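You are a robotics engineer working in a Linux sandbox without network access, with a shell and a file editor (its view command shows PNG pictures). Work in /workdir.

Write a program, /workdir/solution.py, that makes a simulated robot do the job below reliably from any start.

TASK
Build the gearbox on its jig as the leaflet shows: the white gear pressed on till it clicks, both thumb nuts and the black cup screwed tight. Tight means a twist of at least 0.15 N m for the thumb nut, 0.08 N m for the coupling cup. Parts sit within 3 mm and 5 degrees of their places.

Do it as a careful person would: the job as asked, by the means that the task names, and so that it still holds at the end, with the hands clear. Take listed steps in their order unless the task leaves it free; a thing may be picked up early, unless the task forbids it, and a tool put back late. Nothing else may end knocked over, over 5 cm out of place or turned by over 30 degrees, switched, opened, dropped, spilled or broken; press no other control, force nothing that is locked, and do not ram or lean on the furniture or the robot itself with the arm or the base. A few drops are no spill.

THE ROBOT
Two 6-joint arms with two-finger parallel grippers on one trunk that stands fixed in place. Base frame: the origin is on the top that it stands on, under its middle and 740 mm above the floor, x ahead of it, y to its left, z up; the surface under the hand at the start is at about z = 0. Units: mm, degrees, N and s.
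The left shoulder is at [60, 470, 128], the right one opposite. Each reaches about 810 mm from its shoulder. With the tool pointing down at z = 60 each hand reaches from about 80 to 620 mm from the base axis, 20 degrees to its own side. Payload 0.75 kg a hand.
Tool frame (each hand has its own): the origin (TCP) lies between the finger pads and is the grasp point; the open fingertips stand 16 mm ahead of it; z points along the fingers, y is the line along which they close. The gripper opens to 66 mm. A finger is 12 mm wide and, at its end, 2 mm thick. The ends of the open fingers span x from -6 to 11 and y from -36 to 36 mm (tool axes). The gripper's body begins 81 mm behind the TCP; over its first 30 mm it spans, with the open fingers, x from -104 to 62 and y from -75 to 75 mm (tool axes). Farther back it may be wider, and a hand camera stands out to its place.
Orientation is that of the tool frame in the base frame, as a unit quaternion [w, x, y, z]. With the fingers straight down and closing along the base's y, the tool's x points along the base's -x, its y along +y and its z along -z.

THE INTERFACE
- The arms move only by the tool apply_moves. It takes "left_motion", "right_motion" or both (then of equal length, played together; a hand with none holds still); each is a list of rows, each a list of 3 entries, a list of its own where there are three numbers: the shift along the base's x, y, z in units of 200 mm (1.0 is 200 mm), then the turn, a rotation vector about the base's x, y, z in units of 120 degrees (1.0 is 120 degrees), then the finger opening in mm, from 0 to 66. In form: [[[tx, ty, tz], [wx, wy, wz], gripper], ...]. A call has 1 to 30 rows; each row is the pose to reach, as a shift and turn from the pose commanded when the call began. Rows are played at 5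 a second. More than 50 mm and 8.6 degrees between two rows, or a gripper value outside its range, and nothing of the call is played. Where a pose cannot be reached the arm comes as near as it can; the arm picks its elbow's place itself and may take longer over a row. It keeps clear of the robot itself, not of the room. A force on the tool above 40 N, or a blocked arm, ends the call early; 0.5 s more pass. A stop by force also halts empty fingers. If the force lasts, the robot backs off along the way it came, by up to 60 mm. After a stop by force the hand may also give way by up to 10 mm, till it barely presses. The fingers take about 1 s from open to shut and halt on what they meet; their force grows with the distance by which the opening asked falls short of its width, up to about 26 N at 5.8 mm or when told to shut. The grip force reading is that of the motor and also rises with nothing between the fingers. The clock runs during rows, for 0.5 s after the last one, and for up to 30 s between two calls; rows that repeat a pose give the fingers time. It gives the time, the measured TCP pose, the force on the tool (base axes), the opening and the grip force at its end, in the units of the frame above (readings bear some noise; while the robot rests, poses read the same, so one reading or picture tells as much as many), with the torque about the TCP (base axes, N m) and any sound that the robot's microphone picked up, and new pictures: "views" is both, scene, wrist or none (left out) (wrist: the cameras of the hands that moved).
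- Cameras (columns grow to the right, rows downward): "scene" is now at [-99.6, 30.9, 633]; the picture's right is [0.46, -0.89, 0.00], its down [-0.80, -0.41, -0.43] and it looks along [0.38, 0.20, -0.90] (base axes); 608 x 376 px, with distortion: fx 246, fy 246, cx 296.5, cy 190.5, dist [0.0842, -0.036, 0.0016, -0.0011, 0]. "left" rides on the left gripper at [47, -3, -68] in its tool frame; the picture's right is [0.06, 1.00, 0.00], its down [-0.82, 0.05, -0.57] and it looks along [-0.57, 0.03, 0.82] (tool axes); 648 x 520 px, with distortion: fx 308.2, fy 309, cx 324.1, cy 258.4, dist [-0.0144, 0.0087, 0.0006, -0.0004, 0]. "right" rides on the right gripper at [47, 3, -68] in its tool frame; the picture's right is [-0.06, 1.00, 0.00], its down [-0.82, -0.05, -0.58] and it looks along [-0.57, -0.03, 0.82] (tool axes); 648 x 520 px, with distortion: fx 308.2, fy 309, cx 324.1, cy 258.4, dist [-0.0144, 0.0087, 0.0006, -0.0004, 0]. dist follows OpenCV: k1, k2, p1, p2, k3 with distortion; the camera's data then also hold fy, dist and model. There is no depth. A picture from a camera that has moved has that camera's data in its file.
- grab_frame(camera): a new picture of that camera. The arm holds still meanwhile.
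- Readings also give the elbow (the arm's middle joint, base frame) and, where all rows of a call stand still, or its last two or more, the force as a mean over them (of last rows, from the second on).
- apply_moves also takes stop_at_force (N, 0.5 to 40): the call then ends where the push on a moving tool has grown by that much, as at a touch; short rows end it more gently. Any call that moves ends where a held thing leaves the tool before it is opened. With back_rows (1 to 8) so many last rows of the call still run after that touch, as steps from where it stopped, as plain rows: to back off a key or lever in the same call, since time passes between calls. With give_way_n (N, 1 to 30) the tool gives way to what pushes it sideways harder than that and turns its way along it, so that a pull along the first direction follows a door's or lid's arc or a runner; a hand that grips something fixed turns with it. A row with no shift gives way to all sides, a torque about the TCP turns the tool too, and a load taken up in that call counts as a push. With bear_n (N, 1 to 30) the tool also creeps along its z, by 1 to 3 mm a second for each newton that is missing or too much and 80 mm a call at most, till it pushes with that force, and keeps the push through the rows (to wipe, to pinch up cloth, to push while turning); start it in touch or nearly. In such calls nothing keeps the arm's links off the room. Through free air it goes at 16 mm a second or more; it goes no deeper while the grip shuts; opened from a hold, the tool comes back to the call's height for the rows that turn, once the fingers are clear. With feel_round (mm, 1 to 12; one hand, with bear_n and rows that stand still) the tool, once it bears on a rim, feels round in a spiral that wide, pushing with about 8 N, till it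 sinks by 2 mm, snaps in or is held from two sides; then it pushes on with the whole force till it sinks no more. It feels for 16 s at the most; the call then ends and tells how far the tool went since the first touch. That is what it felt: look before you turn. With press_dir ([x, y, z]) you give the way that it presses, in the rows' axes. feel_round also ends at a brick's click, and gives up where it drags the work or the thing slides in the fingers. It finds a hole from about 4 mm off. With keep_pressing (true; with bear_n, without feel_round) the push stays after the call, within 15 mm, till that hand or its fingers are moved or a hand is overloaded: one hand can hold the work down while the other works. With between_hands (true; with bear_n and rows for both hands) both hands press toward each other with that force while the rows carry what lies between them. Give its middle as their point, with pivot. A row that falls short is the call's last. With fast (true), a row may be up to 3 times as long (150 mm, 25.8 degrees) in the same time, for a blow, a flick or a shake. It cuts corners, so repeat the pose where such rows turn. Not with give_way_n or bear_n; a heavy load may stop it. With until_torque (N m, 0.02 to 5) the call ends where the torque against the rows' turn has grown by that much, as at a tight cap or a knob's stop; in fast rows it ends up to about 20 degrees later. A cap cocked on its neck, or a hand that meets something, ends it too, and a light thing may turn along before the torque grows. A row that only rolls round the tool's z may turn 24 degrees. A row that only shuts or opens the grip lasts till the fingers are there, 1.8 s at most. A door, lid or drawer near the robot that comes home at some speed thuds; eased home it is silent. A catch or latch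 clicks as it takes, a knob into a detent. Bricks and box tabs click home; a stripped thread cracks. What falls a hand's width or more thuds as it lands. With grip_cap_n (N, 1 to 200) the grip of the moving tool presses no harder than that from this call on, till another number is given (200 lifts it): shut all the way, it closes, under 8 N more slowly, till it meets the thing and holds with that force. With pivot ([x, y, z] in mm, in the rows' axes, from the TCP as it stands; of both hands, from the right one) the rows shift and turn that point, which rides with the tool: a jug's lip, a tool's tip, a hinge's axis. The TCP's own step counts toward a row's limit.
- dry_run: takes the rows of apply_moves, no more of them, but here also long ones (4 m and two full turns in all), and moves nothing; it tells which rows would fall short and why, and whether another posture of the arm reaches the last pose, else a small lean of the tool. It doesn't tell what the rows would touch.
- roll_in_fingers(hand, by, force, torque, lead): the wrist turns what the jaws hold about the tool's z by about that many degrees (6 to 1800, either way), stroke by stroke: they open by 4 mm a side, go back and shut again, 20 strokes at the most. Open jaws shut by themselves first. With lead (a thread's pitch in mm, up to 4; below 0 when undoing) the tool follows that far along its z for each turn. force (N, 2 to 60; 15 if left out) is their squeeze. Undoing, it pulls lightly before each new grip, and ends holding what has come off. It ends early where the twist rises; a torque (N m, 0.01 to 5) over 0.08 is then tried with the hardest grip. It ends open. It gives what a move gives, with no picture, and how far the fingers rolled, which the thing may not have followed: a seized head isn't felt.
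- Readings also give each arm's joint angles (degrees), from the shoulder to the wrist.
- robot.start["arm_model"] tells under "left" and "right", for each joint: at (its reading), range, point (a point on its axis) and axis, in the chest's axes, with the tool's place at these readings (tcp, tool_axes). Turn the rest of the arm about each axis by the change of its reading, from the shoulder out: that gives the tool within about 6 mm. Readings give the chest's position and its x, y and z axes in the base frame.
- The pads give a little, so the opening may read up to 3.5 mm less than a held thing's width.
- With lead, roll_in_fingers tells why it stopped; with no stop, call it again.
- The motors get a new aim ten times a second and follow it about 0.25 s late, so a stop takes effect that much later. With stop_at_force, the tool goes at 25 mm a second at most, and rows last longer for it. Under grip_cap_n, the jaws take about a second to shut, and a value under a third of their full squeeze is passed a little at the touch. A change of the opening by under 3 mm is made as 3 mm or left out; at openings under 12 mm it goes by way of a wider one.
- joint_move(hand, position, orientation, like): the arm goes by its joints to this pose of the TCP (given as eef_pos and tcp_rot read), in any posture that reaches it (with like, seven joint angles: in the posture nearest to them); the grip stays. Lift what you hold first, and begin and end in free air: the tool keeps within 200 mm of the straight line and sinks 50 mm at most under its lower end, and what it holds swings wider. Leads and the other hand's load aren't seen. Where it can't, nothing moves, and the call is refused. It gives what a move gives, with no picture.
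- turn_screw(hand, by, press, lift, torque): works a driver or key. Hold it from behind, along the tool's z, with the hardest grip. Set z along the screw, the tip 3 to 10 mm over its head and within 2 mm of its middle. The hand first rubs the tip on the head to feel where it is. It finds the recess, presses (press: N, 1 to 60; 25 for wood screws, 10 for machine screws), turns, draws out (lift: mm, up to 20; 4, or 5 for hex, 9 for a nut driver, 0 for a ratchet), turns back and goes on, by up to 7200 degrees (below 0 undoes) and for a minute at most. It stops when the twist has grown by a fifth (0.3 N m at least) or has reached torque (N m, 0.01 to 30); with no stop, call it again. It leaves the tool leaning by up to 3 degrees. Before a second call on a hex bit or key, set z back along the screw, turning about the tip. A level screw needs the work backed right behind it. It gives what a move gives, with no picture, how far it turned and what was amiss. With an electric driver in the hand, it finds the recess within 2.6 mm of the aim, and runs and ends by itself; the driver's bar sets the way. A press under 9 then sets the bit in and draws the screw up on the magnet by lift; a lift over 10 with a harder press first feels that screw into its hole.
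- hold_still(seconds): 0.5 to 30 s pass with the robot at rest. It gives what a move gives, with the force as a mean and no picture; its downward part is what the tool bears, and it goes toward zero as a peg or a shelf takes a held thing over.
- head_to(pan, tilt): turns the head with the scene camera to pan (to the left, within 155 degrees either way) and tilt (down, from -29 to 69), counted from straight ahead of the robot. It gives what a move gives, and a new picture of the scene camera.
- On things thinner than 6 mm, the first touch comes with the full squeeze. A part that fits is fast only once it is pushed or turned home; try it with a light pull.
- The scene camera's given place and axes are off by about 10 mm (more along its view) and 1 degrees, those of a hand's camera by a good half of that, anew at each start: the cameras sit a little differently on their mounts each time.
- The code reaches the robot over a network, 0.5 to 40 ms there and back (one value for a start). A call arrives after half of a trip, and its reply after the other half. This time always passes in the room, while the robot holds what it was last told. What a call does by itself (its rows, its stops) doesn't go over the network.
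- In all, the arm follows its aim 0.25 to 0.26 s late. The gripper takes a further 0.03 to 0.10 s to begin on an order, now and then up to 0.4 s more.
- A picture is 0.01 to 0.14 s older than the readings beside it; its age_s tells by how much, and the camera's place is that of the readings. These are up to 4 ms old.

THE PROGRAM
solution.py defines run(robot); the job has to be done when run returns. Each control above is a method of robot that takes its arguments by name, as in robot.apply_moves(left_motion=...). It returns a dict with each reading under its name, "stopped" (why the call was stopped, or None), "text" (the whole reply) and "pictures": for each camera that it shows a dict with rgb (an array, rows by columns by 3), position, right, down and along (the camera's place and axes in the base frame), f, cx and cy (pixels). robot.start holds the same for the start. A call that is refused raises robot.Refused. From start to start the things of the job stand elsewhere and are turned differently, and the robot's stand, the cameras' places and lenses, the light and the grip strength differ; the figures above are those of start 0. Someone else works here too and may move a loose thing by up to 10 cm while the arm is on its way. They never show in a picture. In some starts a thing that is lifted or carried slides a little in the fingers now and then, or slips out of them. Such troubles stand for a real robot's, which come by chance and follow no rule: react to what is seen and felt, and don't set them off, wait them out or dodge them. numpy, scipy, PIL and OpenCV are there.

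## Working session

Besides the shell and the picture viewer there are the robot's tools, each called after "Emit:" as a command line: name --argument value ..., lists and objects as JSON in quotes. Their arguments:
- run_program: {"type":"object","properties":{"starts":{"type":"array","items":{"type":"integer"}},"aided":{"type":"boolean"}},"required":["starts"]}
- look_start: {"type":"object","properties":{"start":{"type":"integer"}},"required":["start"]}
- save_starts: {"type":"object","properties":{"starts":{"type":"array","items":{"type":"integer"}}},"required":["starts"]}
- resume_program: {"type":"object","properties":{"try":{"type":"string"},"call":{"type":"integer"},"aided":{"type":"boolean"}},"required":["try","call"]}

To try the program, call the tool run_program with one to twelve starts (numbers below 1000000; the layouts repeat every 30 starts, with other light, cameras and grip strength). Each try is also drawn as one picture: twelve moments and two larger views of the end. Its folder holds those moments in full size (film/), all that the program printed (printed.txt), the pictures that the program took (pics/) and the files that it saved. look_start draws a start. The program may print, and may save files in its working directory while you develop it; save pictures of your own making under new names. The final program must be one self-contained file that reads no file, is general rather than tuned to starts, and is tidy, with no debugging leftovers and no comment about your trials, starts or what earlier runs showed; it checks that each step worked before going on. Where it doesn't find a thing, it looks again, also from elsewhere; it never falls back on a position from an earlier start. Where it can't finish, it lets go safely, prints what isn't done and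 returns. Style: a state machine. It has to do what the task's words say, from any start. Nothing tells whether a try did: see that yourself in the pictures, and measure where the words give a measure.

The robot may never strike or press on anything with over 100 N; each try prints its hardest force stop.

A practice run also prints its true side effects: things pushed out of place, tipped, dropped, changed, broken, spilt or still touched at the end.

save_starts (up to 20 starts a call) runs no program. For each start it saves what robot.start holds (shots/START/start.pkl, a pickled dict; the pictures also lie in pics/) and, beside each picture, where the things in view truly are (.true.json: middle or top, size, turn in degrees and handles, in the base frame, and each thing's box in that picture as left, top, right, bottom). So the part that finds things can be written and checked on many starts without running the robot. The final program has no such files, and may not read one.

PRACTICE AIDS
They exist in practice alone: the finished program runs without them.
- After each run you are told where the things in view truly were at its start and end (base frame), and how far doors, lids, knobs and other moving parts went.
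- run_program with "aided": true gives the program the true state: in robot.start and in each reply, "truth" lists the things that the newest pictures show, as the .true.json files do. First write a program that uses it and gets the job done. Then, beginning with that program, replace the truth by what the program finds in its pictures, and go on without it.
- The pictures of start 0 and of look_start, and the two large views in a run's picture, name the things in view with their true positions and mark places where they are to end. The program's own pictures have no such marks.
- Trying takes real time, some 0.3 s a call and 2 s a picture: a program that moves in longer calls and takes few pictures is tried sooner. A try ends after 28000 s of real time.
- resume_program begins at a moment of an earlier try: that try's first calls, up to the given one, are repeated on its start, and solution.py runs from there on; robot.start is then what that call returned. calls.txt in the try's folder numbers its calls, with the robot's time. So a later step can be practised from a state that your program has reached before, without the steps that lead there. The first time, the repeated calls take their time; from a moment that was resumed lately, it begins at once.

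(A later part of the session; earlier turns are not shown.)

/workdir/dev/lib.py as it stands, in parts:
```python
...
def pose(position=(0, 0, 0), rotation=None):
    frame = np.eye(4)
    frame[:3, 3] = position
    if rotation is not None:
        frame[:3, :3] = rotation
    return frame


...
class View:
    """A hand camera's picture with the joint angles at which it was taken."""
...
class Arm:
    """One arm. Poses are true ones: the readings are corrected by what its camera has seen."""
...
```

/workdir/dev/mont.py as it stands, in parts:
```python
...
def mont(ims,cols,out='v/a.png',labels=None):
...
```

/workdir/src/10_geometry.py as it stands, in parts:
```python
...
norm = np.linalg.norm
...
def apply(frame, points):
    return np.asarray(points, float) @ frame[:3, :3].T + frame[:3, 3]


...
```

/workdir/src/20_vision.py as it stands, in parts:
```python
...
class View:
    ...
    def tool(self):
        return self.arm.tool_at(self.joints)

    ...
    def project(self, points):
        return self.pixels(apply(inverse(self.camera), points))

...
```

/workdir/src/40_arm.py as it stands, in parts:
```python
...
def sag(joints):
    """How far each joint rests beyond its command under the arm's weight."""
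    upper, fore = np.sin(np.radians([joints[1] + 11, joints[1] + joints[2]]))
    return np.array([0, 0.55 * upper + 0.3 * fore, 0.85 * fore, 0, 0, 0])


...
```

```bash
cd /workdir && cat src/10_geometry.py src/20_vision.py
```

```text
import cv2
import numpy as np
from scipy.spatial import ConvexHull
from scipy.spatial.transform import Rotation


# ---------------------------------------------------------------- geometry

UP = np.array([0.0, 0.0, 1.0])
inverse = np.linalg.inv
norm = np.linalg.norm


def turn(vector):
    """Rotation matrix of a rotation vector in degrees."""
    return cv2.Rodrigues(np.radians(np.asarray(vector, float)))[0]


def turn_vector(matrix):
    return Rotation.from_matrix(matrix).as_rotvec(degrees=True)


def pose(position=(0, 0, 0), rotation=None):
    frame = np.eye(4)
    frame[:3, 3] = position
    if rotation is not None:
        frame[:3, :3] = rotation
    return frame


def flat_pose(x, y, yaw=0.0, z=0.0):
    return pose((x, y, z), turn(yaw * UP))


def apply(frame, points):
    return np.asarray(points, float) @ frame[:3, :3].T + frame[:3, 3]


def shifted(frame, by):
    return pose(by) @ frame


def unit(vector):
    return vector / max(norm(vector), 1e-9)


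def wrap(angle):
    return (angle + 180) % 360 - 180


def heading(vector):
    return np.degrees(np.arctan2(vector[1], vector[0]))


def direction(angle):
    return np.array([np.cos(np.radians(angle)), np.sin(np.radians(angle)), 0.0])


def swing(start, end):
    """Rotation vector of the shortest turn from one direction to another."""
    axis = np.cross(start, end)
    return unit(axis) * np.degrees(np.arctan2(norm(axis), np.dot(start, end)))


def tilt_of(frame):
    return norm(swing(UP, frame[:3, 2]))


def pointing_down(yaw, lean=(0, 0, 0)):
    """Tool axes with the camera looking toward yaw, leaned by a rotation vector."""
    return turn(lean) @ turn(yaw * UP) @ np.diag([-1.0, 1.0, -1.0])


def lean_toward(bearing, angle):
    """The lean that swings the fingertips toward a bearing."""
    return -angle * direction(bearing + 90)


def grid(*axes):
    return np.stack(np.meshgrid(*axes, indexing="ij"), -1).reshape(-1, len(axes)).astype(float)


def jacobian(function, x, step=1e-3):
    base = function(x)
    return base, np.stack([(function(x + step * e) - base) / step for e in np.eye(len(x))], -1)


class Solid:
    """A convex body, kept as its corners and its bounding planes."""

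    def __init__(self, corners):
        self.corners = np.asarray(corners, float)
        self.planes = np.unique(ConvexHull(self.corners).equations.round(5), axis=0)

    def hides(self, points, eye):
        """Which points have this body between them and the eye."""
        start = points @ self.planes[:, :3].T + self.planes[:, 3]
        slope = eye @ self.planes[:, :3].T + self.planes[:, 3] - start
        crossing = -start / np.where(abs(slope) < 1e-9, 1e-9, slope)
        enter = np.where(slope < 0, crossing, 0).max(1).clip(0)
        leave = np.where(slope >= 0, crossing, 1).min(1).clip(None, 1)
        return (leave - enter) * norm(eye - points, axis=1) > 0.5


def box(x, y, z):
    return Solid(grid(x, y, z))


def cylinder(radius, bottom, top, at=(0, 0)):
    rim = [np.add(at, radius * direction(a)[:2]) for a in range(0, 360, 20)]
    return Solid([(*p, z) for p in rim for z in (bottom, top)])
# ---------------------------------------------------------------- pictures and outlines
# An outline is an array with a row for each sample: point, tangent and contrast.
# Seen from the camera, the inside lies to the left of the tangent.

ANY, DARK, LIGHT, BLUE, NOT_BLUE, RED, NOT_RED, YELLOW, WHITE, NOT_WHITE = range(10)
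CONTRASTS = np.array([
    [0, 0, 0], [0.5, 0.5, 0.3], [-0.5, -0.5, -0.3], [1.2, 0, -0.8], [-1.2, 0, 0.8],
    [-1.2, 1.2, 0.3], [1.2, -1.2, -0.3], [-0.4, -0.4, 1.5], [0.5, 0, -1.5], [-0.5, 0, 1.5],
], np.float32)
FAINTEST_EDGE = 7.0
TIP = 15.5
PAD_X = 3.0


def samples(points, tangents, contrast):
    return np.column_stack([points, np.broadcast_to(tangents, np.shape(points)),
                            np.full(len(points), contrast)])


def line(start, end, contrast, count):
    start, end = np.asarray(start, float), np.asarray(end, float)
    share = (np.arange(count)[:, None] + 1) / (count + 1)
    return samples(start + share * (end - start), unit(end - start), contrast)


def ring(radius, z, contrast, count, at=(0, 0)):
    angle = np.arange(count) * 2 * np.pi / count
    cos, sin = np.cos(angle), np.sin(angle)
    points = np.column_stack([at[0] + radius * cos, at[1] + radius * sin, np.full(count, z)])
    return samples(points, np.column_stack([-sin, cos, 0 * cos]), contrast)


def rectangle(x, y, z, contrast, spacing):
    corners = np.array([(x[0], y[0], z), (x[1], y[0], z), (x[1], y[1], z), (x[0], y[1], z)])
    return np.vstack([line(a, b, contrast, max(2, int(norm(b - a) / spacing)))
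                      for a, b in zip(corners, np.roll(corners, -1, 0))])


def facing(outline, eye):
    """Which samples of a level outline top a wall that the eye can see."""
    return ((eye - outline[:, :3]) * np.cross(outline[:, 3:6], UP)).sum(1) > 0


def silhouette(top, bottom, eye):
    """The outer edge of an upright prism, from the outline of its top."""
    edge = top.copy()
    edge[facing(top, eye), 2] = bottom
    return edge


def flanks(radius, bottom, top, contrast, count, eye, at=(0, 0)):
    """The two sides of an upright cylinder."""
    toward = eye[:2] - at
    if norm(toward) < 1.5 * radius:
        return np.zeros((0, 7))
    half = np.degrees(np.arccos(radius / norm(toward)))
    right, left = (at + radius * direction(heading(toward) + s * half)[:2] for s in (1, -1))
    return np.vstack([line((*right, bottom), (*right, top), contrast, count),
                      line((*left, top), (*left, bottom), contrast, count)])


def drum(radius, bottom, top, contrast, count, eye, at=(0, 0)):
    return np.vstack([silhouette(ring(radius, top, contrast, count, at), bottom, eye),
                      flanks(radius, bottom, top, contrast, int((top - bottom) / 3), eye, at)])


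def finger_outline(gap):
    corners = np.array([(14.2, 12.7, -10), (9.2, 1.95, 15), (9.2, 0, 15), (-0.7, 0, 15.1),
                        (-16.9, 4.5, -29.9)]) + (0, gap / 2, 0)
    edges = []
    for side in (-1, 1):
        for first, count in ((0, 14), (2, 5), (3, 14)):
            ends = corners[first:first + 2] * (1, side, 1)
            edges.append(line(*ends[::side], DARK, count))
    return np.vstack(edges)


def finger_solids(gap):
    blade = np.vstack([grid((-1.2, 9.9), (-0.2, 2.6), (15.6,)), grid((-29, 25), (6, 36), (-60,))])
    root = grid((-28, 30), (2.5, 50), (-60, -44))
    return [Solid((corners + (0, gap / 2, 0)) * (1, side, 1))
            for corners in (blade, root) for side in (-1, 1)]


class View:
    """A hand camera's picture with the joint angles at which it was taken."""

    def __init__(self, arm, picture, joints, gap):
        self.arm, self.joints, self.gap = arm, joints, gap
        self.rgb = picture["rgb"]
        self.size = np.array(self.rgb.shape[1::-1])
        self.focal = np.array([picture["f"], picture.get("fy", picture["f"])])
        self.centre = np.array([picture["cx"], picture["cy"]]) - 0.5
        self.distortion = np.asarray(picture.get("dist", np.zeros(5)), float)
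        self.fingers = finger_solids(gap)

    @property
    def tool(self):
        return self.arm.tool_at(self.joints)

    @property
    def camera(self):
        return self.tool @ self.arm.mount

    def pixels(self, points):
        """Projects points that are given in the camera's frame."""
        flat = (points[..., :2] / points[..., 2:].clip(1e-3)).clip(-3, 3)
        x, y = flat[..., 0], flat[..., 1]
        k1, k2, p1, p2 = self.distortion[:4]
        r = x * x + y * y
        gain = 1 + k1 * r + k2 * r * r
        return self.centre + self.focal * np.stack(
            [x * gain + 2 * p1 * x * y + p2 * (r + 2 * x * x),
             y * gain + p1 * (r + 2 * y * y) + 2 * p2 * x * y], -1)

    def project(self, points):
        return self.pixels(apply(inverse(self.camera), points))

    def on_plane(self, pixels, z):
        """Where the rays of these pixels meet the level z."""
        flat = (np.reshape(pixels, (-1, 1, 2)) - self.centre) / self.focal
        flat = cv2.undistortPoints(flat, np.eye(3), self.distortion).reshape(-1, 2)
        camera = self.camera
        rays = np.column_stack([flat, np.ones(len(flat))]) @ camera[:3, :3].T
        return camera[:3, 3] + rays * (z - camera[2, 3]) / rays[:, 2:].clip(None, -1e-3)

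    def sees(self, points, bodies=()):
        """Which points are in the picture and not behind the fingers or a (pose, solids) body."""
        pixels, eye = self.project(points), self.camera[:3, 3]
        seen = ((pixels > 3) & (pixels < self.size - 4)).all(1)
        for frame, solids in [(self.tool, self.fingers), *bodies]:
            back = inverse(frame)
            for solid in solids:
                seen &= ~solid.hides(apply(back, points), apply(back, eye))
        return seen

    def colours(self, pixels):
        """The colours at a two-dimensional array of pixel positions."""
        pixels = pixels.astype(np.float32)
        return cv2.remap(self.rgb, pixels[..., 0], pixels[..., 1], cv2.INTER_CUBIC,
                         borderMode=cv2.BORDER_REPLICATE).astype(np.float32)


def edge_strength(change, contrast):
    """How well each outward change of colour (sample, place, rgb) suits its sample."""
    contrast = contrast.astype(int)
    signed = np.einsum("spc,sc->sp", change, CONTRASTS[contrast])
    return np.where(contrast[:, None] == ANY, 0.7 * norm(change, axis=2), signed)


def trace(view, outline, frame):
    """Pixels and outward normals of an outline whose frame is given in the camera's."""
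    pixels = view.pixels(apply(frame, outline[:, :3]))
    along = view.pixels(apply(frame, outline[:, :3] + 0.1 * outline[:, 3:6])) - pixels
    along /= norm(along, axis=1)[:, None].clip(1e-9)
    return pixels, along[:, ::-1] * (-1, 1)


def edges_near(view, pixels, normals, contrast, reach):
    """Offsets along the normals and strengths of the edges near each sample."""
    steps = np.arange(-reach - 1, reach + 1.01, 0.5)
    across = pixels[:, None] + steps[None, :, None] * normals[:, None]
    along = (normals[:, ::-1] * (-1, 1))[:, None]
    profile = sum(view.colours(across + side * along) for side in (-1, 0, 1)) / 3
    strength = edge_strength(profile[:, 2:] - profile[:, :-2], contrast)
    before, here, after = strength[:, :-2], strength[:, 1:-1], strength[:, 2:]
    peak = (here >= before) & (here > after) & (here > FAINTEST_EDGE)
    bend = (before - 2 * here + after).clip(None, -1e-6)
    return steps[2:-2] + (0.25 * (before - after) / bend).clip(-0.5, 0.5), here * peak


class Fit:
    """Fits the parameters x of place(x), a pose, so that an outline lies on the edges seen.

    outline_for(eye) gives the outline, spread the expected size of each parameter,
    and trials a set of parameters to begin the search from.
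    """

    def __init__(self, view, outline_for, place, spread, reaches=(4, 2.5, 1.5), trials=None,
                 solids=(), bodies=(), shown=None):
        self.view, self.outline_for, self.place = view, outline_for, place
        self.solids, self.bodies, self.shown = solids, bodies, shown or view.sees
        self.to_camera = inverse(view.camera)
        self.prior = np.diag(1 / np.square(np.asarray(spread, float)))
        self.x = np.zeros(len(spread))
        self.support, self.count, self.share = 0.0, 0, 0.0
        self.error = np.asarray(spread, float)
        if trials is not None:
            self.search(np.pad(trials, ((0, 0), (0, len(spread) - trials.shape[1]))))
        for reach in reaches:
            self.refine(reach)
        self.pose = place(self.x)

    def visible(self):
        frame = self.place(self.x)
        outline = self.outline_for(inverse(self.to_camera @ frame)[:3, 3])
        seen = self.shown(apply(frame, outline[:, :3]), [(frame, self.solids), *self.bodies])
        self.count, self.share = seen.sum(), seen.mean()
        return outline[seen]

    def linearised(self, outline):
        """Pixels, normals and the pixels' motion with each parameter."""
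        pixels, motion = jacobian(lambda x: self.view.pixels(
            apply(self.to_camera @ self.place(x), outline[:, :3])), self.x)
        return pixels, trace(self.view, outline, self.to_camera @ self.place(self.x))[1], motion

    def search(self, trials):
        outline = self.visible()
        if len(outline) < 8:
            return
        pixels, normals, motion = self.linearised(outline)
        places = pixels[:, None] + np.einsum("sck,tk->stc", motion, trials)
        step = 1.3 * normals[:, None]
        change = self.view.colours(places + step) - self.view.colours(places - step)
        score = np.tanh(edge_strength(change, outline[:, 6]) / 50).mean(0)
        score -= 0.004 * (trials @ self.prior * trials).sum(1)
        self.x = trials[np.argmax(score)].copy()

    def refine(self, reach):
        outline = self.visible()
        if len(outline) < 8:
            self.support = 0.0
            return
        pixels, normals, motion = self.linearised(outline)
        slopes = np.einsum("sck,sc->sk", motion, normals)
        offsets, strength = edges_near(self.view, pixels, normals, outline[:, 6], reach)
        rows, step = np.arange(len(outline)), np.zeros(len(self.x))
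        for width in reach * np.array([0.8, 0.6, 0.45, 0.35, 0.3]):
            misses = offsets - (slopes @ step)[:, None]
            best = np.argmax(strength / (1 + (misses / (2 * width)) ** 2), axis=1)
            found, miss = offsets[rows, best], misses[rows, best]
            weight = 3 * np.tanh(strength[rows, best] / 25) / (1 + (miss / width) ** 2) ** 2
            certainty = slopes.T @ (slopes * weight[:, None]) + self.prior
            step = np.linalg.solve(certainty, slopes.T @ (weight * found) - self.prior @ self.x)
        self.x = self.x + step
        self.error = np.sqrt(np.diag(inverse(certainty)))
        self.outline = outline
        self.hits = (strength[rows, best] > 0) & (abs(found - slopes @ step) < 0.9)
        self.support = self.hits.mean()
        self.matches = [a[self.hits] for a in
                        (outline[:, :3], pixels + found[:, None] * normals, normals)]


def nudged(frame):
    """place(x) for a shift along the base's axes and a turn about the frame's origin."""
    def place(x):
        x = np.pad(x, (0, 6 - len(x)))
        return pose(frame[:3, 3] + x[:3], turn(x[3:]) @ frame[:3, :3])
    return place
```

```bash
cd /workdir && cat src/30_jig.py src/40_arm.py dev/build.py dev/dbg.py dev/exp_survey.py dev/mont.py
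```

```text
# ---------------------------------------------------------------- the jig
# Its frame lies on the bench under the plate's middle, with the label toward -x.

PLATE_TOP, BASE_TOP, POCKET_FLOOR, SHOULDER_TOP, POST_TOP = 8.0, 19.9, 15.2, 45.9, 68.3
INPUT_Y, OUTPUT_Y = 21.5, -16.2
POSTS_Y = (62.3, -60.55)
JIG_SOLIDS = [box((-38, 38), (-96, 96), (0, PLATE_TOP)),
              box((-20.8, 20.8), (-71.4, 73), (0, BASE_TOP)),
              *(cylinder(7.5, 0, SHOULDER_TOP, (0, y)) for y in POSTS_Y),
              *(cylinder(3.0, 0, POST_TOP, (0, y)) for y in POSTS_Y)]


def jig_outline(eye):
    parts = [silhouette(rectangle((-38, 38), (-96, 96), PLATE_TOP, BLUE, 5), 0, eye),
             rectangle((-34.74, -25.52), (-30.3, 30.2), PLATE_TOP, LIGHT, 3),
             rectangle((-20.8, 20.8), (-71.4, 73), BASE_TOP, ANY, 5)]
    for y in (INPUT_Y, OUTPUT_Y):
        parts.append(ring(13.9, BASE_TOP, ANY, 24, (0, y)))
    for y in POSTS_Y:
        parts += [ring(2.62, POST_TOP, ANY, 10, (0, y)), ring(7.4, SHOULDER_TOP, ANY, 16, (0, y)),
                  flanks(7.45, BASE_TOP, SHOULDER_TOP, ANY, 4, eye, (0, y))]
    for corner in grid((-30.15, 30.15), (-88.37, 88.37)):
        parts.append(ring(3.48, 9.7, NOT_BLUE, 8, corner))
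    return np.vstack(parts)


def blobs(mask, smallest):
    """The convex hulls of a mask's larger patches."""
    contours = cv2.findContours(mask.astype(np.uint8), cv2.RETR_EXTERNAL, cv2.CHAIN_APPROX_SIMPLE)[0]
    return [cv2.convexHull(c)[:, 0] for c in contours if cv2.contourArea(c) > smallest]


def blue_rectangles(view, z):
    """Middle, length, width and heading of each blue patch, taken to lie at the level z."""
    rgb = cv2.GaussianBlur(view.rgb, (0, 0), 1).astype(np.float32)
    blue = rgb[..., 2] - rgb[..., 0] > 0.06 * (rgb[..., 2] + rgb[..., 0]) + 3
    for hull in blobs(cv2.morphologyEx(blue.astype(np.uint8), cv2.MORPH_CLOSE, np.ones((5, 5))), 200):
        middle, (a, b), angle = cv2.minAreaRect(view.on_plane(hull, z)[:, :2].astype(np.float32))
        yield np.array(middle), max(a, b), min(a, b), angle + (0 if a > b else 90)


def fit_jig(view, guess, slack):
    """Fits the jig's whole pose, starting up to slack mm from the guess."""
    span = np.arange(-slack, slack + 0.1, 1.0)
    return Fit(view, jig_outline, nudged(guess), [slack, slack, slack] + [slack / 5] * 3,
               (9, 6, 4, 2.5, 1.5, 1.5), grid(span, span, (-slack / 2, 0, slack / 2)), JIG_SOLIDS)


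def find_jig(views):
    """The best fit of the jig in any of these views, or None."""
    fits = [fit_jig(view, flat_pose(*middle, angle + quarter), 12)
            for view in views for middle, length, width, angle in blue_rectangles(view, PLATE_TOP)
            if 160 < length < 235 and 58 < width < 110 for quarter in (90, -90)]
    fits = [fit for fit in fits if fit.support > 0.55 and fit.share > 0.5]
    return max(fits, key=lambda fit: fit.support * np.sqrt(fit.share), default=None)
# ---------------------------------------------------------------- the arms

SHOULDERS = {"left": np.array([60.0, 470.0, 128.0]), "right": np.array([60.0, -470.0, 128.0])}
JOINT_AXES = np.eye(3)[[2, 1, 1, 2, 1, 2]]
LINKS = np.array([(0, 0, 0), (59.55, 0, 300), (0, 0, 200), (0, 0, 100), (0, 0, 199.75), (0, 0, 0)])
FRICTION = np.array([0.17, 0.64, 0.38, 0.2, 0.25, 0.2])
OPEN = 66.0


def forward(side, joints):
    rotation, position = np.eye(3), SHOULDERS[side]
    for axis, link, angle in zip(JOINT_AXES, LINKS, joints):
        rotation = rotation @ turn(axis * angle)
        position = position + rotation @ link
    return pose(position, rotation)


def wrist_offset(side, tool):
    return tool[:3, 3] - LINKS[4, 2] * tool[:3, 2] - SHOULDERS[side]


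def backward(side, tool):
    """Joint angles for a tool pose, with the elbow up."""
    wrist = wrist_offset(side, tool)
    upper, fore, span = norm(LINKS[1]), LINKS[2, 2] + LINKS[3, 2], norm(wrist)
    crook = np.arctan2(LINKS[1, 0], LINKS[1, 2])
    at_shoulder = np.arccos(np.clip((upper**2 + span**2 - fore**2) / (2 * upper * span), -1, 1))
    at_elbow = np.arccos(np.clip((upper**2 + fore**2 - span**2) / (2 * upper * fore), -1, 1))
    shoulder, elbow = np.degrees([np.arctan2(norm(wrist[:2]), wrist[2]) - at_shoulder - crook,
                                  np.pi - at_elbow + crook])
    forearm = turn(heading(wrist) * UP) @ turn((0, shoulder + elbow, 0))
    hand = Rotation.from_matrix(forearm.T @ tool[:3, :3]).as_euler("ZYZ", degrees=True)
    return np.array([heading(wrist), shoulder, elbow, *hand])


def sag(joints):
    """How far each joint rests beyond its command under the arm's weight."""
    upper, fore = np.sin(np.radians([joints[1] + 11, joints[1] + joints[2]]))
    return np.array([0, 0.55 * upper + 0.3 * fore, 0.85 * fore, 0, 0, 0])


class Arm:
    """One arm. Poses are true ones: the readings are corrected by what its camera has seen."""

    def __init__(self, robot, side):
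        self.robot, self.side = robot, side
        self.base, self.offsets = np.eye(4), np.zeros(6)
        self.read(robot.start)
        self.command = self.joints - sag(self.joints)
        self.opening = OPEN
        picture = robot.start["pictures"][side]
        axes = np.column_stack([picture[name] for name in ("right", "down", "along")])
        camera = pose(picture["position"], Rotation.from_matrix(axes).as_matrix())
        self.mount = self.given_mount = inverse(forward(side, self.joints)) @ camera

    def read(self, reply):
        self.reply = reply
        w, x, y, z = reply[self.side + "_tcp_rot"]
        tool = pose(reply[self.side + "_eef_pos"], Rotation.from_quat([x, y, z, w]).as_matrix())
        self.joints = backward(self.side, tool)
        self.gap = reply[self.side + "_finger_gap"]
        self.force = np.array(reply[self.side + "_wrist_force"])

    def tool_at(self, joints):
        return self.base @ forward(self.side, joints + self.offsets)

    def joints_for(self, tool):
        return backward(self.side, inverse(self.base) @ tool) - self.offsets

    @property
    def tool(self):
        return self.tool_at(self.joints)

    def reaches(self, tool):
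        joints = self.joints_for(tool)
        return (norm(wrist_offset(self.side, inverse(self.base) @ tool)) < 592
                and joints[1] < 67 and joints[2] < 172 and abs(joints[3]) < 100
                and 15 < joints[4] < 122 and abs(joints[5]) < 168)

    def play(self, commands, opening=None, **options):
        """Sends joint commands as rows of tool poses."""
        self.opening = self.opening if opening is None else opening
        start = forward(self.side, self.command)
        rows = []
        for command in commands:
            tool = forward(self.side, command)
            rows.append([((tool[:3, 3] - start[:3, 3]) / 200).tolist(),
                         (turn_vector(tool[:3, :3] @ start[:3, :3].T) / 120).tolist(),
                         float(self.opening)])
        self.read(self.robot.apply_moves(**{self.side + "_motion": rows}, **options))
        self.command = np.array(commands[-1])
        LOG.append(dict(side=self.side, cmd=self.command, q=self.joints, tool=self.tool, reply={k: v for k, v in self.reply.items() if k != "pictures"}))  #DBG

    def stance(self, tool):
        """A pose as bearing and distance from the shoulder, height, yaw and lean."""
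        offset = tool[:3, 3] - SHOULDERS[self.side]
        lean = swing(-UP, tool[:3, 2])
        joints = self.joints_for(tool)
        near = joints[0] - joints[5]
        yaw = near + wrap(heading(-turn(-lean) @ tool[:3, 0]) - near)
        return np.array([heading(offset), norm(offset[:2]), offset[2], yaw, *lean])

    def way(self, start, end, count):
        """Poses from start to end, in an arc round the shoulder and within the wrist's range."""
        stances = np.linspace(self.stance(start), self.stance(end), count + 1)[1:]
        return [pose(SHOULDERS[self.side] + s[1] * direction(s[0]) + s[2] * UP,
                     pointing_down(s[3], s[4:])) for s in stances]

    def move(self, *goals, step=35.0, opening=None, rest=0, **options):
        """Goes through these poses, leading each joint by its sag and friction."""
        commands, tool, joints = [self.command], self.tool, self.joints
        lead = (self.command - joints + sag(joints)).clip(-FRICTION, FRICTION)
        for goal in goals:
            count = int(np.ceil(max(norm(goal[:3, 3] - tool[:3, 3]) / step,
                                    norm((self.stance(goal) - self.stance(tool))[3:]) / 7.5, 1)))
            for tool in self.way(tool, goal, count):
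                previous, joints = joints, self.joints_for(tool)
                lead = (lead + 8 * (joints - previous) * FRICTION).clip(-FRICTION, FRICTION)
                commands += self.within_limits(commands[-1], joints - sag(joints) + lead)
        commands = commands[1:] + commands[-1:] * rest
        for first in range(0, len(commands), 22):
            self.play(commands[first:first + 22], opening, **options)
            if self.reply["stopped"]:
                self.command = self.joints - sag(self.joints)
                return False
        return True

    def within_limits(self, start, end):
        """The commands after start up to end, each no farther than a row may go."""
        change = inverse(forward(self.side, start)) @ forward(self.side, end)
        count = int(max(norm(change[:3, 3]) / 48, norm(turn_vector(change[:3, :3])) / 8.3)) + 1
        return list(np.linspace(start, end, count + 1)[1:])

    def grip(self, opening, **options):
        self.play([self.command], opening, **options)

    def look(self):
        self.play([self.command], views="wrist")
        VIEWS.append(dict(side=self.side, pic=self.reply["pictures"][self.side], q=self.joints, gap=self.gap, truth=self.reply.get("truth"), call=len(LOG), tag=TAG[0], cal=(self.base, self.offsets, self.mount)))  #DBG
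        return View(self, self.reply["pictures"][self.side], self.joints, self.gap)


class Calibration:
    """Finds an arm's joint offsets, its camera's mount and the jig's pose from pictures."""

    SPREAD = np.array([2.5] * 5 + [5.0] * 3 + [0.5] * 3 + [100.0, 100.0, 20.0])

    def __init__(self, arm, jig):
        self.arm, self.first_jig, self.jig = arm, jig, jig
        self.x = np.zeros(14)
        self.sights, self.fingers = [], None

    def unpack(self, x):
        return (np.array([0, *x[:5]]), nudged(self.arm.given_mount)(x[5:11]),
                self.first_jig @ flat_pose(*x[11:]))

    def add_fingers(self, views):
        """Fits the open fingers, which stand still in the picture while all else changes."""
        blend = View(self.arm, {"rgb": np.median([v.rgb for v in views], axis=0).astype(np.uint8),
                                "f": 1, "cx": 0, "cy": 0}, views[0].joints, views[0].gap)
        blend.focal, blend.centre, blend.distortion = views[0].focal, views[0].centre, views[0].distortion
        camera, mounted, span = blend.camera, nudged(self.arm.given_mount), np.arange(-13, 13.1, 1.0)
        fit = Fit(blend, lambda eye: finger_outline(blend.gap), lambda x: camera @ inverse(mounted(x)),
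                  self.SPREAD[5:11], (9, 6, 4, 2.5, 1.5), grid(span, span, span),
                  shown=lambda points, bodies: np.ones(len(points), bool))
        if fit.support > 0.7:
            self.fingers = fit
            self.x[5:11] = fit.x
            self.solve()
        return fit.support > 0.7

    def add_jig(self, view):
        """Uses this view if the jig is clearly seen in it."""
        fit = fit_jig(view, self.jig, 6 if len(self.sights) > 3 else 24)
        if fit.support < 0.55 or fit.share < 0.4:
            return False
        self.add_sight(fit)
        return True

    def add_sight(self, fit):
        self.sights.append(fit)
        self.solve()

    def misses(self, x):
        offsets, mount, jig = self.unpack(x)
        seen = [(fit, inverse(forward(self.arm.side, fit.view.joints + offsets) @ mount) @ jig)
                for fit in self.sights]
        if self.fingers:
            seen.append((self.fingers, inverse(mount)))
        return np.concatenate([
            ((fit.view.pixels(apply(frame, fit.matches[0])) - fit.matches[1]) * fit.matches[2]).sum(1)
            for fit, frame in seen])

    def solve(self):
        prior = np.diag(1 / self.SPREAD**2)
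        for width in (100, 100, 3, 1, 1):
            misses, slopes = jacobian(self.misses, self.x)
            weighted = slopes.T * (0.3 / (1 + (misses / width) ** 2))
            self.x = self.x - np.linalg.solve(weighted @ slopes + prior, weighted @ misses + prior @ self.x)
        self.arm.offsets, self.arm.mount, self.jig = self.unpack(self.x)
        self.miss = np.median(abs(self.misses(self.x)))
import sys,glob,re
# usage: build.py [exp file | final]
arg=sys.argv[1] if len(sys.argv)>1 else None
parts=[open(f).read().rstrip('\n') for f in sorted(glob.glob('/workdir/src/*.py'))]
s='\n\n\n'.join(parts)+'\n'
lib=s+'\n'+open('/workdir/dev/dbg.py').read()
open('/workdir/dev/lib.py','w').write(lib)
if arg=='final':
    s=''.join(l for l in s.splitlines(True) if '#DBG' not in l);open('/workdir/solution.py','w').write(s)
elif arg: open('/workdir/solution.py','w').write(lib+'\n'+'\n'.join(open(a).read() for a in sys.argv[1:]))
compile(open('/workdir/solution.py').read(),'solution.py','exec')
import pickle, time
LOG, VIEWS, TAG = [], [], ['']
np.set_printoptions(precision=2, suppress=True, linewidth=170)
def dump(robot, **extra):
    for v in VIEWS:
        if 'rgb' in v['pic']:
            v['pic'] = dict(v['pic']); v['pic']['png'] = cv2.imencode('.png', v['pic'].pop('rgb'))[1]
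    pickle.dump(dict(log=LOG, views=VIEWS, start=robot.start, **extra), open('log.pkl', 'wb'))
SURVEY=[((330,570,320),-90,0),((330,380,320),-90,0),((320,200,320),-90,0),((320,20,270),-90,12),((330,-70,190),-90,22),
        ((400,30,200),0,10),((420,250,270),0,0),((420,480,270),0,0),((230,340,270),-170,0),((200,60,260),-170,0)]
def run(robot):
    L=Arm(robot,'left');R=Arm(robot,'right')
    truth=robot.start['truth']
    try:
        R.move(shifted(R.tool,[0,0,20]),pose((330,-470,260),pointing_down(0)))
        views=[];TAG[0]='survey'
        for p,yaw,lean in SURVEY:
            T=pose(p,pointing_down(yaw,lean_toward(yaw,lean)))
            if not L.reaches(T): print('unreach',p)
            L.move(T);views.append(L.look())
        t0=time.process_time()
        f=find_jig(views);J=flat_pose(*f.pose[:2,3],heading(f.pose[:3,0]))
        cal=Calibration(L,J);ok=cal.add_fingers(views);cal.add_sight(f)
        TAG[0]='jig';oks=[]
        for yaw,lean,side,dist in((-170,0,0,215),(-130,14,8,225),(-90,-8,-10,240),(-90,8,0,200),(-40,-10,10,215),(0,14,-8,210),(40,-5,0,220)):
            Rm=pointing_down(yaw,lean_toward(yaw,lean)+lean_toward(yaw+90,side))
            L.move(pose(apply(cal.jig,(0,0,20))-Rm@(L.mount[:3,3]+dist*np.array([-.25,0,.97])),Rm))
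            oks.append(cal.add_jig(L.look()))
        oks+=[cal.add_jig(v) for v in views if v is not f.view]
        print(ok,np.array(oks)*1,round(cal.miss,2),cal.jig[:2,3],round(heading(cal.jig[:3,0]),2),round(time.process_time()-t0,1))
        s=[t for t in truth if t['name']=='input shaft'][0]['centre'];W=cal.jig@pose((75-s[0],225-s[1],0))
        L.move(shifted(L.tool,[0,0,20]))
        for t in sorted(truth[:12],key=lambda t:t['centre'][1]):
            if not any(k in t['name'] for k in('bearing','shaft','nut','gear ','drive','cup')): continue
            p=apply(W,t['centre']);b=heading(p-SHOULDERS['left']);TAG[0]=t['name']
            lean=lean_toward(0,18) if p[0]>430 else np.zeros(3)
            yaw=b if norm((p-SHOULDERS['left'])[:2])>230 else b+150
            Rm=pointing_down(yaw,lean);T=pose(p-Rm@(10,0,75),Rm)
            if not L.reaches(shifted(T,[0,0,50])) or p[0]>500: continue
            a=L.tool.copy();a[2,3]=135;c=T.copy();c[2,3]=135
            L.move(a,c,T);L.look()
        robot.head_to(pan=150,tilt=-20)
    finally:
        dump(robot,cal=(cal.jig,L.offsets,L.mount) if 'cal' in dir() else None)
import sys,cv2,numpy as np
def mont(ims,cols,out='v/a.png',labels=None):
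    h=max(i.shape[0] for i in ims);w=max(i.shape[1] for i in ims)
    rows=-(-len(ims)//cols);g=np.zeros((rows*h,cols*w,3),np.uint8)
    for k,i in enumerate(ims):
        if i.ndim==2:i=cv2.cvtColor(i,cv2.COLOR_GRAY2BGR)
        g[k//cols*h:k//cols*h+i.shape[0],k%cols*w:k%cols*w+i.shape[1]]=i
        if labels: 
            cv2.putText(g,str(labels[k]),(k%cols*w+3,k//cols*h+14),0,.45,(0,0,0),3);cv2.putText(g,str(labels[k]),(k%cols*w+3,k//cols*h+14),0,.45,(0,255,255),1)
    cv2.imwrite(out,g)
if __name__=='__main__':
    import argparse,os
    a=argparse.ArgumentParser();a.add_argument('f',nargs='+');a.add_argument('-c',type=int,default=2);a.add_argument('-r',action='store_true');a.add_argument('-s',type=float,default=1);a.add_argument('-b',default=None);a.add_argument('-o',default='v/a.png')
    a=a.parse_args();ims=[]
    for f in a.f:
        i=cv2.imread(f)
        if a.b: x0,y0,x1,y1=map(int,a.b.split(','));i=i[y0:y1,x0:x1]
        if a.r:i=i[::-1,::-1]
        ims.append(cv2.resize(i,None,fx=a.s,fy=a.s,interpolation=cv2.INTER_CUBIC if a.s>1 else cv2.INTER_AREA))
    mont(ims,a.c,a.o,[os.path.basename(f)[:-4] for f in a.f])
```

```bash
cd /workdir && cat > dev/data.py <<'EOF'
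import pickle,glob,sys,os
sys.path.insert(0,'/workdir/dev')
from lib import *
from mont import mont
class FakeRobot:
    def __init__(s,start): s.start=start
def load(path,final=True):
    d=pickle.load(open(path if path.endswith('.pkl') else f'/workdir/runs/{path}/log.pkl','rb'))
    arms={}
    for side in('left','right'):
        arms[side]=Arm(FakeRobot(d['start']),side)
    if d.get('cal') is not None:
        d['jig'],arms['left'].offsets,arms['left'].mount=d['cal']
    vs=[]
    for v in d['views']:
        p=dict(v['pic']);p['rgb']=cv2.imdecode(p['png'],1)
        arm=arms[v['side']]
        if not final or v['side']=='right':
            arm=Arm(FakeRobot(d['start']),v['side']);arm.base,arm.offsets,arm.mount=v['cal']
        w=View(arm,p,v['q'],v['gap']);w.tag=v['tag'];w.truth=v['truth'];w.call=v['call'];w.extra=v
        vs.append(w)
    d['V']=vs;d['arms']=arms
    tr=d['start'].get('truth')
    if tr and 'jig' in d:
        s=[t for t in tr if t['name']=='input shaft'][0]['centre'];d['W']=d['jig']@pose((75-s[0],225-s[1],0))
    return d
def bgr(v): return v.rgb[...,::-1].copy()
EOF
python -c "
import sys;sys.path.insert(0,'dev')
from data import *
d=load('007_start2')
print([v.tag for v in d['V']])
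mont([cv2.resize(bgr(v),None,fx=.6,fy=.6,interpolation=cv2.INTER_AREA) for v in d['V'][:10]+d['V'][17:]],5,'v/a.png',[v.tag for v in d['V'][:10]+d['V'][17:]])
"
```

```text
['survey', 'survey', 'survey', 'survey', 'survey', 'survey', 'survey', 'survey', 'survey', 'survey', 'jig', 'jig', 'jig', 'jig', 'jig', 'jig', 'jig', 'thumb nut', 'gear spacer', 'sealed bearing', 'coupling cup', 'sealed bearing', 'sealed bearing', 'sealed bearing', 'input shaft']
```

View /workdir/v/a.png

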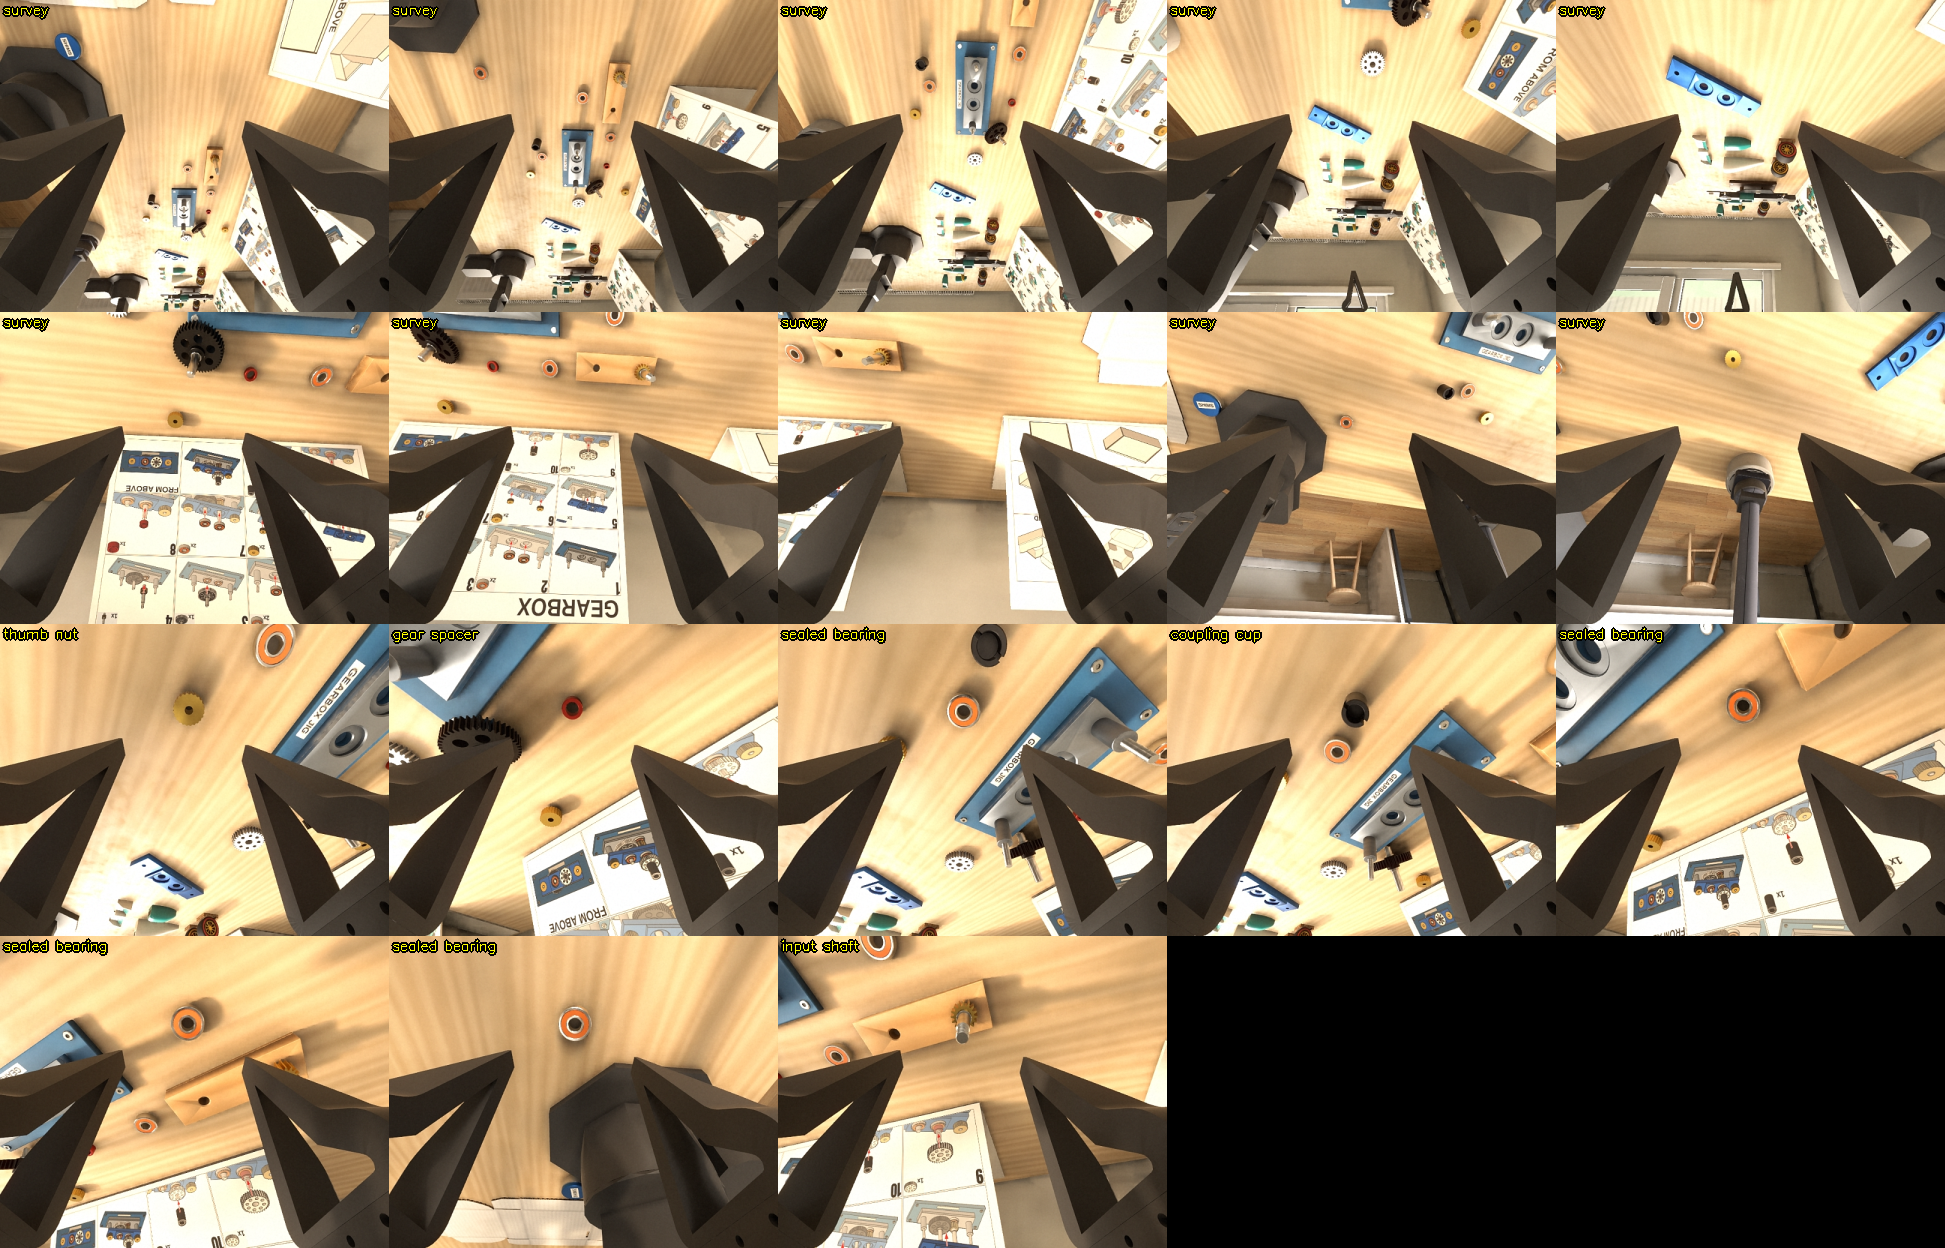

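View /workdir/start0/pics/000_scene.png

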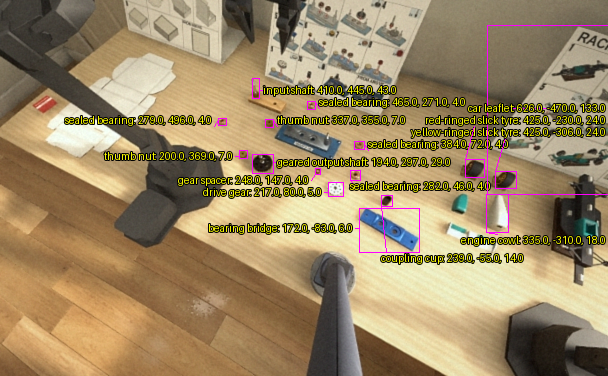

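```bash
cd /workdir && cat > dev/sagfit.py <<'EOF'
import sys;sys.path.insert(0,'dev')
from data import *
rows=[]
for f in sorted(glob.glob('runs/007_*')):
    d=pickle.load(open(f+'/log.pkl','rb'))
    L=[l for l in d['log'] if l['side']=='left']
    pq=None
    for k,l in enumerate(L):
        if k+1<len(L) and np.allclose(L[k+1]['cmd'],l['cmd']) and k>0:
            # after rest
            e=L[k+1]['q']-l['cmd']
            rows.append((int(f.split('start')[1]),*L[k+1]['q'],*e,*(l['q']-L[k-1]['q']),*(L[k+1]['q']-l['q'])))
R=np.array(rows);print(R.shape)
ok=(abs(R[:,7:13])<3).all(1);R=R[ok];print(R.shape)
q=R[:,1:7];e=R[:,7:13];dq=R[:,13:19];creep=R[:,19:25]
print('creep',creep.std(0),abs(creep).max(0))
for s in np.unique(R[:,0]):
    m=R[:,0]==s
    res=e[m]-np.array([sag(x) for x in q[m]])
    print(int(s),'min',res.min(0),'max',res.max(0))
np.save('/tmp/R.npy',R)
m=R[:,0]==2
for r in R[m]: print(r[1:7].round(0),r[7:13]-sag(r[1:7]),np.sign(r[13:19]))
EOF
python dev/sagfit.py
```

```text
(308, 25)
(306, 25)
creep [0.05 0.1  0.19 0.09 0.17 0.11] [0.32 0.35 1.15 0.64 1.15 0.64]
2 min [-0.53 -0.95 -1.39 -0.46 -2.04 -0.75] max [0.73 1.54 2.12 0.59 1.08 0.57]
4 min [-0.46 -1.07 -0.82 -0.36 -1.2  -0.67] max [0.26 0.95 1.4  0.77 0.59 0.45]
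5 min [-0.69 -0.98 -0.91 -0.58 -1.04 -0.76] max [0.19 1.17 1.63 0.61 0.51 0.5 ]
8 min [-0.51 -0.63 -0.87 -0.64 -0.73 -0.6 ] max [0.16 1.28 0.86 0.58 0.68 0.53]
9 min [-0.37 -1.06 -0.6  -0.28 -0.96 -0.46] max [0.6  0.97 1.65 0.7  0.41 0.61]
11 min [-0.69 -1.09 -1.98 -0.51 -1.52 -0.79] max [0.23 1.2  1.88 0.73 1.15 0.55]
12 min [-0.46 -1.12 -0.7  -0.5  -0.69 -0.53] max [0.13 0.78 1.92 0.67 0.37 0.75]
13 min [-0.38 -1.01 -1.28 -0.21 -1.14 -0.49] max [0.36 0.99 1.95 0.42 0.72 0.5 ]
15 min [-0.97 -1.15 -1.26 -0.78 -0.6  -1.45] max [0.38 1.22 1.71 0.9  0.97 0.52]
16 min [-0.54 -0.76 -0.79 -0.41 -0.77 -1.03] max [0.06 1.1  1.08 0.67 0.6  0.74]
21 min [-0.53 -1.07 -1.05 -0.66 -0.61 -0.62] max [0.06 1.12 1.56 0.69 0.68 0.24]
28 min [-0.61 -0.64 -1.04 -0.41 -0.75 -0.91] max [0.8  1.39 0.66 0.8  0.45 0.95]
[-18. -12.  86.  -0. 106.  72.] [ 0.73  0.18  0.18  0.09 -0.55  0.57] [-1. -1.  1. -1.  1. -1.]
[-46.   6.  65.   0. 109.  44.] [ 0.19 -0.67  1.1   0.16 -0.94  0.3 ] [-1.  1. -1.  1.  1. -1.]
[-58.  31.  37.  -6. 101.  31.] [ 0.16 -0.35  0.32  0.35 -0.18  0.44] [-1.  1. -1. -1. -1. -1.]
[-60.  43.  34. -11.  84.  29.] [ 0.25  0.5  -1.39  0.5   1.08  0.07] [-1.  1. -1. -1. -1. -1.]
[-55.  45.  28.   8. 102. -53.] [-0.04  1.54 -0.69 -0.29  0.05  0.17] [ 1.  1. -1.  1.  1. -1.]
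[-31.  14.  65.   0. 102. -32.] [-0.08  0.62  0.33  0.25 -0.37 -0.56] [ 1. -1.  1. -1. -1.  1.]
[ 1.  1. 81. -0. 98.  1.] [-0.29  1.01 -0.88  0.08  0.37 -0.45] [ 1. -1.  1. -1. -1.  1.]
[-38. -27. 108.   0.  99. 133.] [ 0.04  0.12 -0.13  0.21 -0.47 -0.26] [-1. -1.  1. -1.  1.  1.]
[-72.  16.  64.   0. 100.  98.] [-0.3  -0.95  2.12  0.23 -2.04 -0.36] [-1.  1. -1. -1.  1. -1.]
[-51.  19.  80.   1.  81. 119.] [-0.06 -0.79  0.59  0.12 -1.09 -0.15] [ 1.  1.  1.  1. -1.  1.]
[-41.   8.  97. -14.  68.  93.] [-0.32  0.86 -0.12  0.49 -0.51 -0.22] [ 1. -1.  1. -1. -1. -1.]
[-49.  34.  52.  -2. 107.  40.] [ 0.01 -0.45  0.73  0.01 -0.89  0.07] [-1.  1. -1.  1.  1. -1.]
[-48.  13.  92.  -5.  70.  43.] [-0.16  1.46 -0.85  0.59  0.31 -0.42] [ 1. -1.  1. -1. -1.  1.]
[-57.  34.  57.   7. 102. -17.] [ 0.19 -0.36  0.29 -0.19 -0.23  0.32] [-1.  1. -1.  1.  1. -1.]
[-57.   4. 104.   9.  59. -61.] [ 0.27  1.04 -0.57 -0.46  0.38  0.4 ] [-1. -1.  1.  1. -1. -1.]
[-48.  19.  78.  -5.  84. -88.] [-0.18 -0.05 -0.06 -0.05 -0.03  0.3 ] [ 1.  1. -1. -1.  1. -1.]
[-70.  20.  92.   1.  69.  -1.] [-0.1  -0.51 -0.58  0.05  0.33 -0.46] [-1.  1.  1.  1. -1.  1.]
[-45.  37.  64.   1.  80.  -1.] [ 0.23 -0.4  -0.64  0.13  0.16 -0.19] [ 1.  1. -1. -1.  1.  1.]
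[-61.  13. 103.   1.  65.  -0.] [ 0.25 -0.35 -0.37  0.28  0.24 -0.03] [-1. -1.  1.  1. -1.  1.]
[-59.   6. 111.   1.  64.  -1.] [-0.53  0.05 -0.64  0.41  0.21 -0.56] [ 1. -1.  1. -1. -1. -1.]
[-37.  25.  85.   1.  72.  -1.] [-0.19  0.12 -1.24  0.24  0.44 -0.37] [ 1.  1. -1. -1.  1.  1.]
[-32.   4. 115.   1.  62.  -1.] [-0.16 -0.38 -0.25  0.14  0.12 -0.19] [ 1. -1.  1. -1. -1.  1.]
[ -57.  -34.  150.    0.   65. -149.] [ 0.18 -0.37 -0.45 -0.26 -0.14  0.1 ] [-1. -1.  1. -1.  1. -1.]
[-20.   8. 101.   1.  71.  -1.] [-0.36 -0.39 -0.25  0.32 -0.08 -0.75] [ 1.  1. -1.  1.  1.  1.]
```

```bash
cd /workdir && cat > dev/crops.py <<'EOF'
import sys;sys.path.insert(0,'dev')
from data import *
names=sys.argv[1].split(',');half=int(sys.argv[2]);sc=float(sys.argv[3]);n=int(sys.argv[4]);cols=int(sys.argv[5])
out={k:[] for k in names}
for f in sorted(glob.glob('runs/007_*')):
    d=load(f+'/log.pkl');got=set()
    for v in d['V']:
        for nm in names:
            if nm in v.tag and nm not in got:
                ts=[t for t in d['start']['truth'] if t['name']==v.tag]
                p=min((apply(d['W'],t['centre']) for t in ts),key=lambda p:norm(p[:2]-v.tool[:2,3]))
                c=v.project(p[None])[0]
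                M=np.array([[sc,0,half*sc-c[0]*sc],[0,sc,half*sc-c[1]*sc]])
                out[nm].append(cv2.warpAffine(bgr(v),M,(int(2*half*sc),)*2,flags=cv2.INTER_CUBIC)[::-1,::-1]);got.add(nm)
ims=[]
for k in names: ims+=(out[k]+[np.zeros_like(out[k][0])]*n)[:n]
mont(ims,cols)
EOF
python dev/crops.py "sealed,nut,spacer,cup" 42 2.2 9 9
```

```text
(no output)
```

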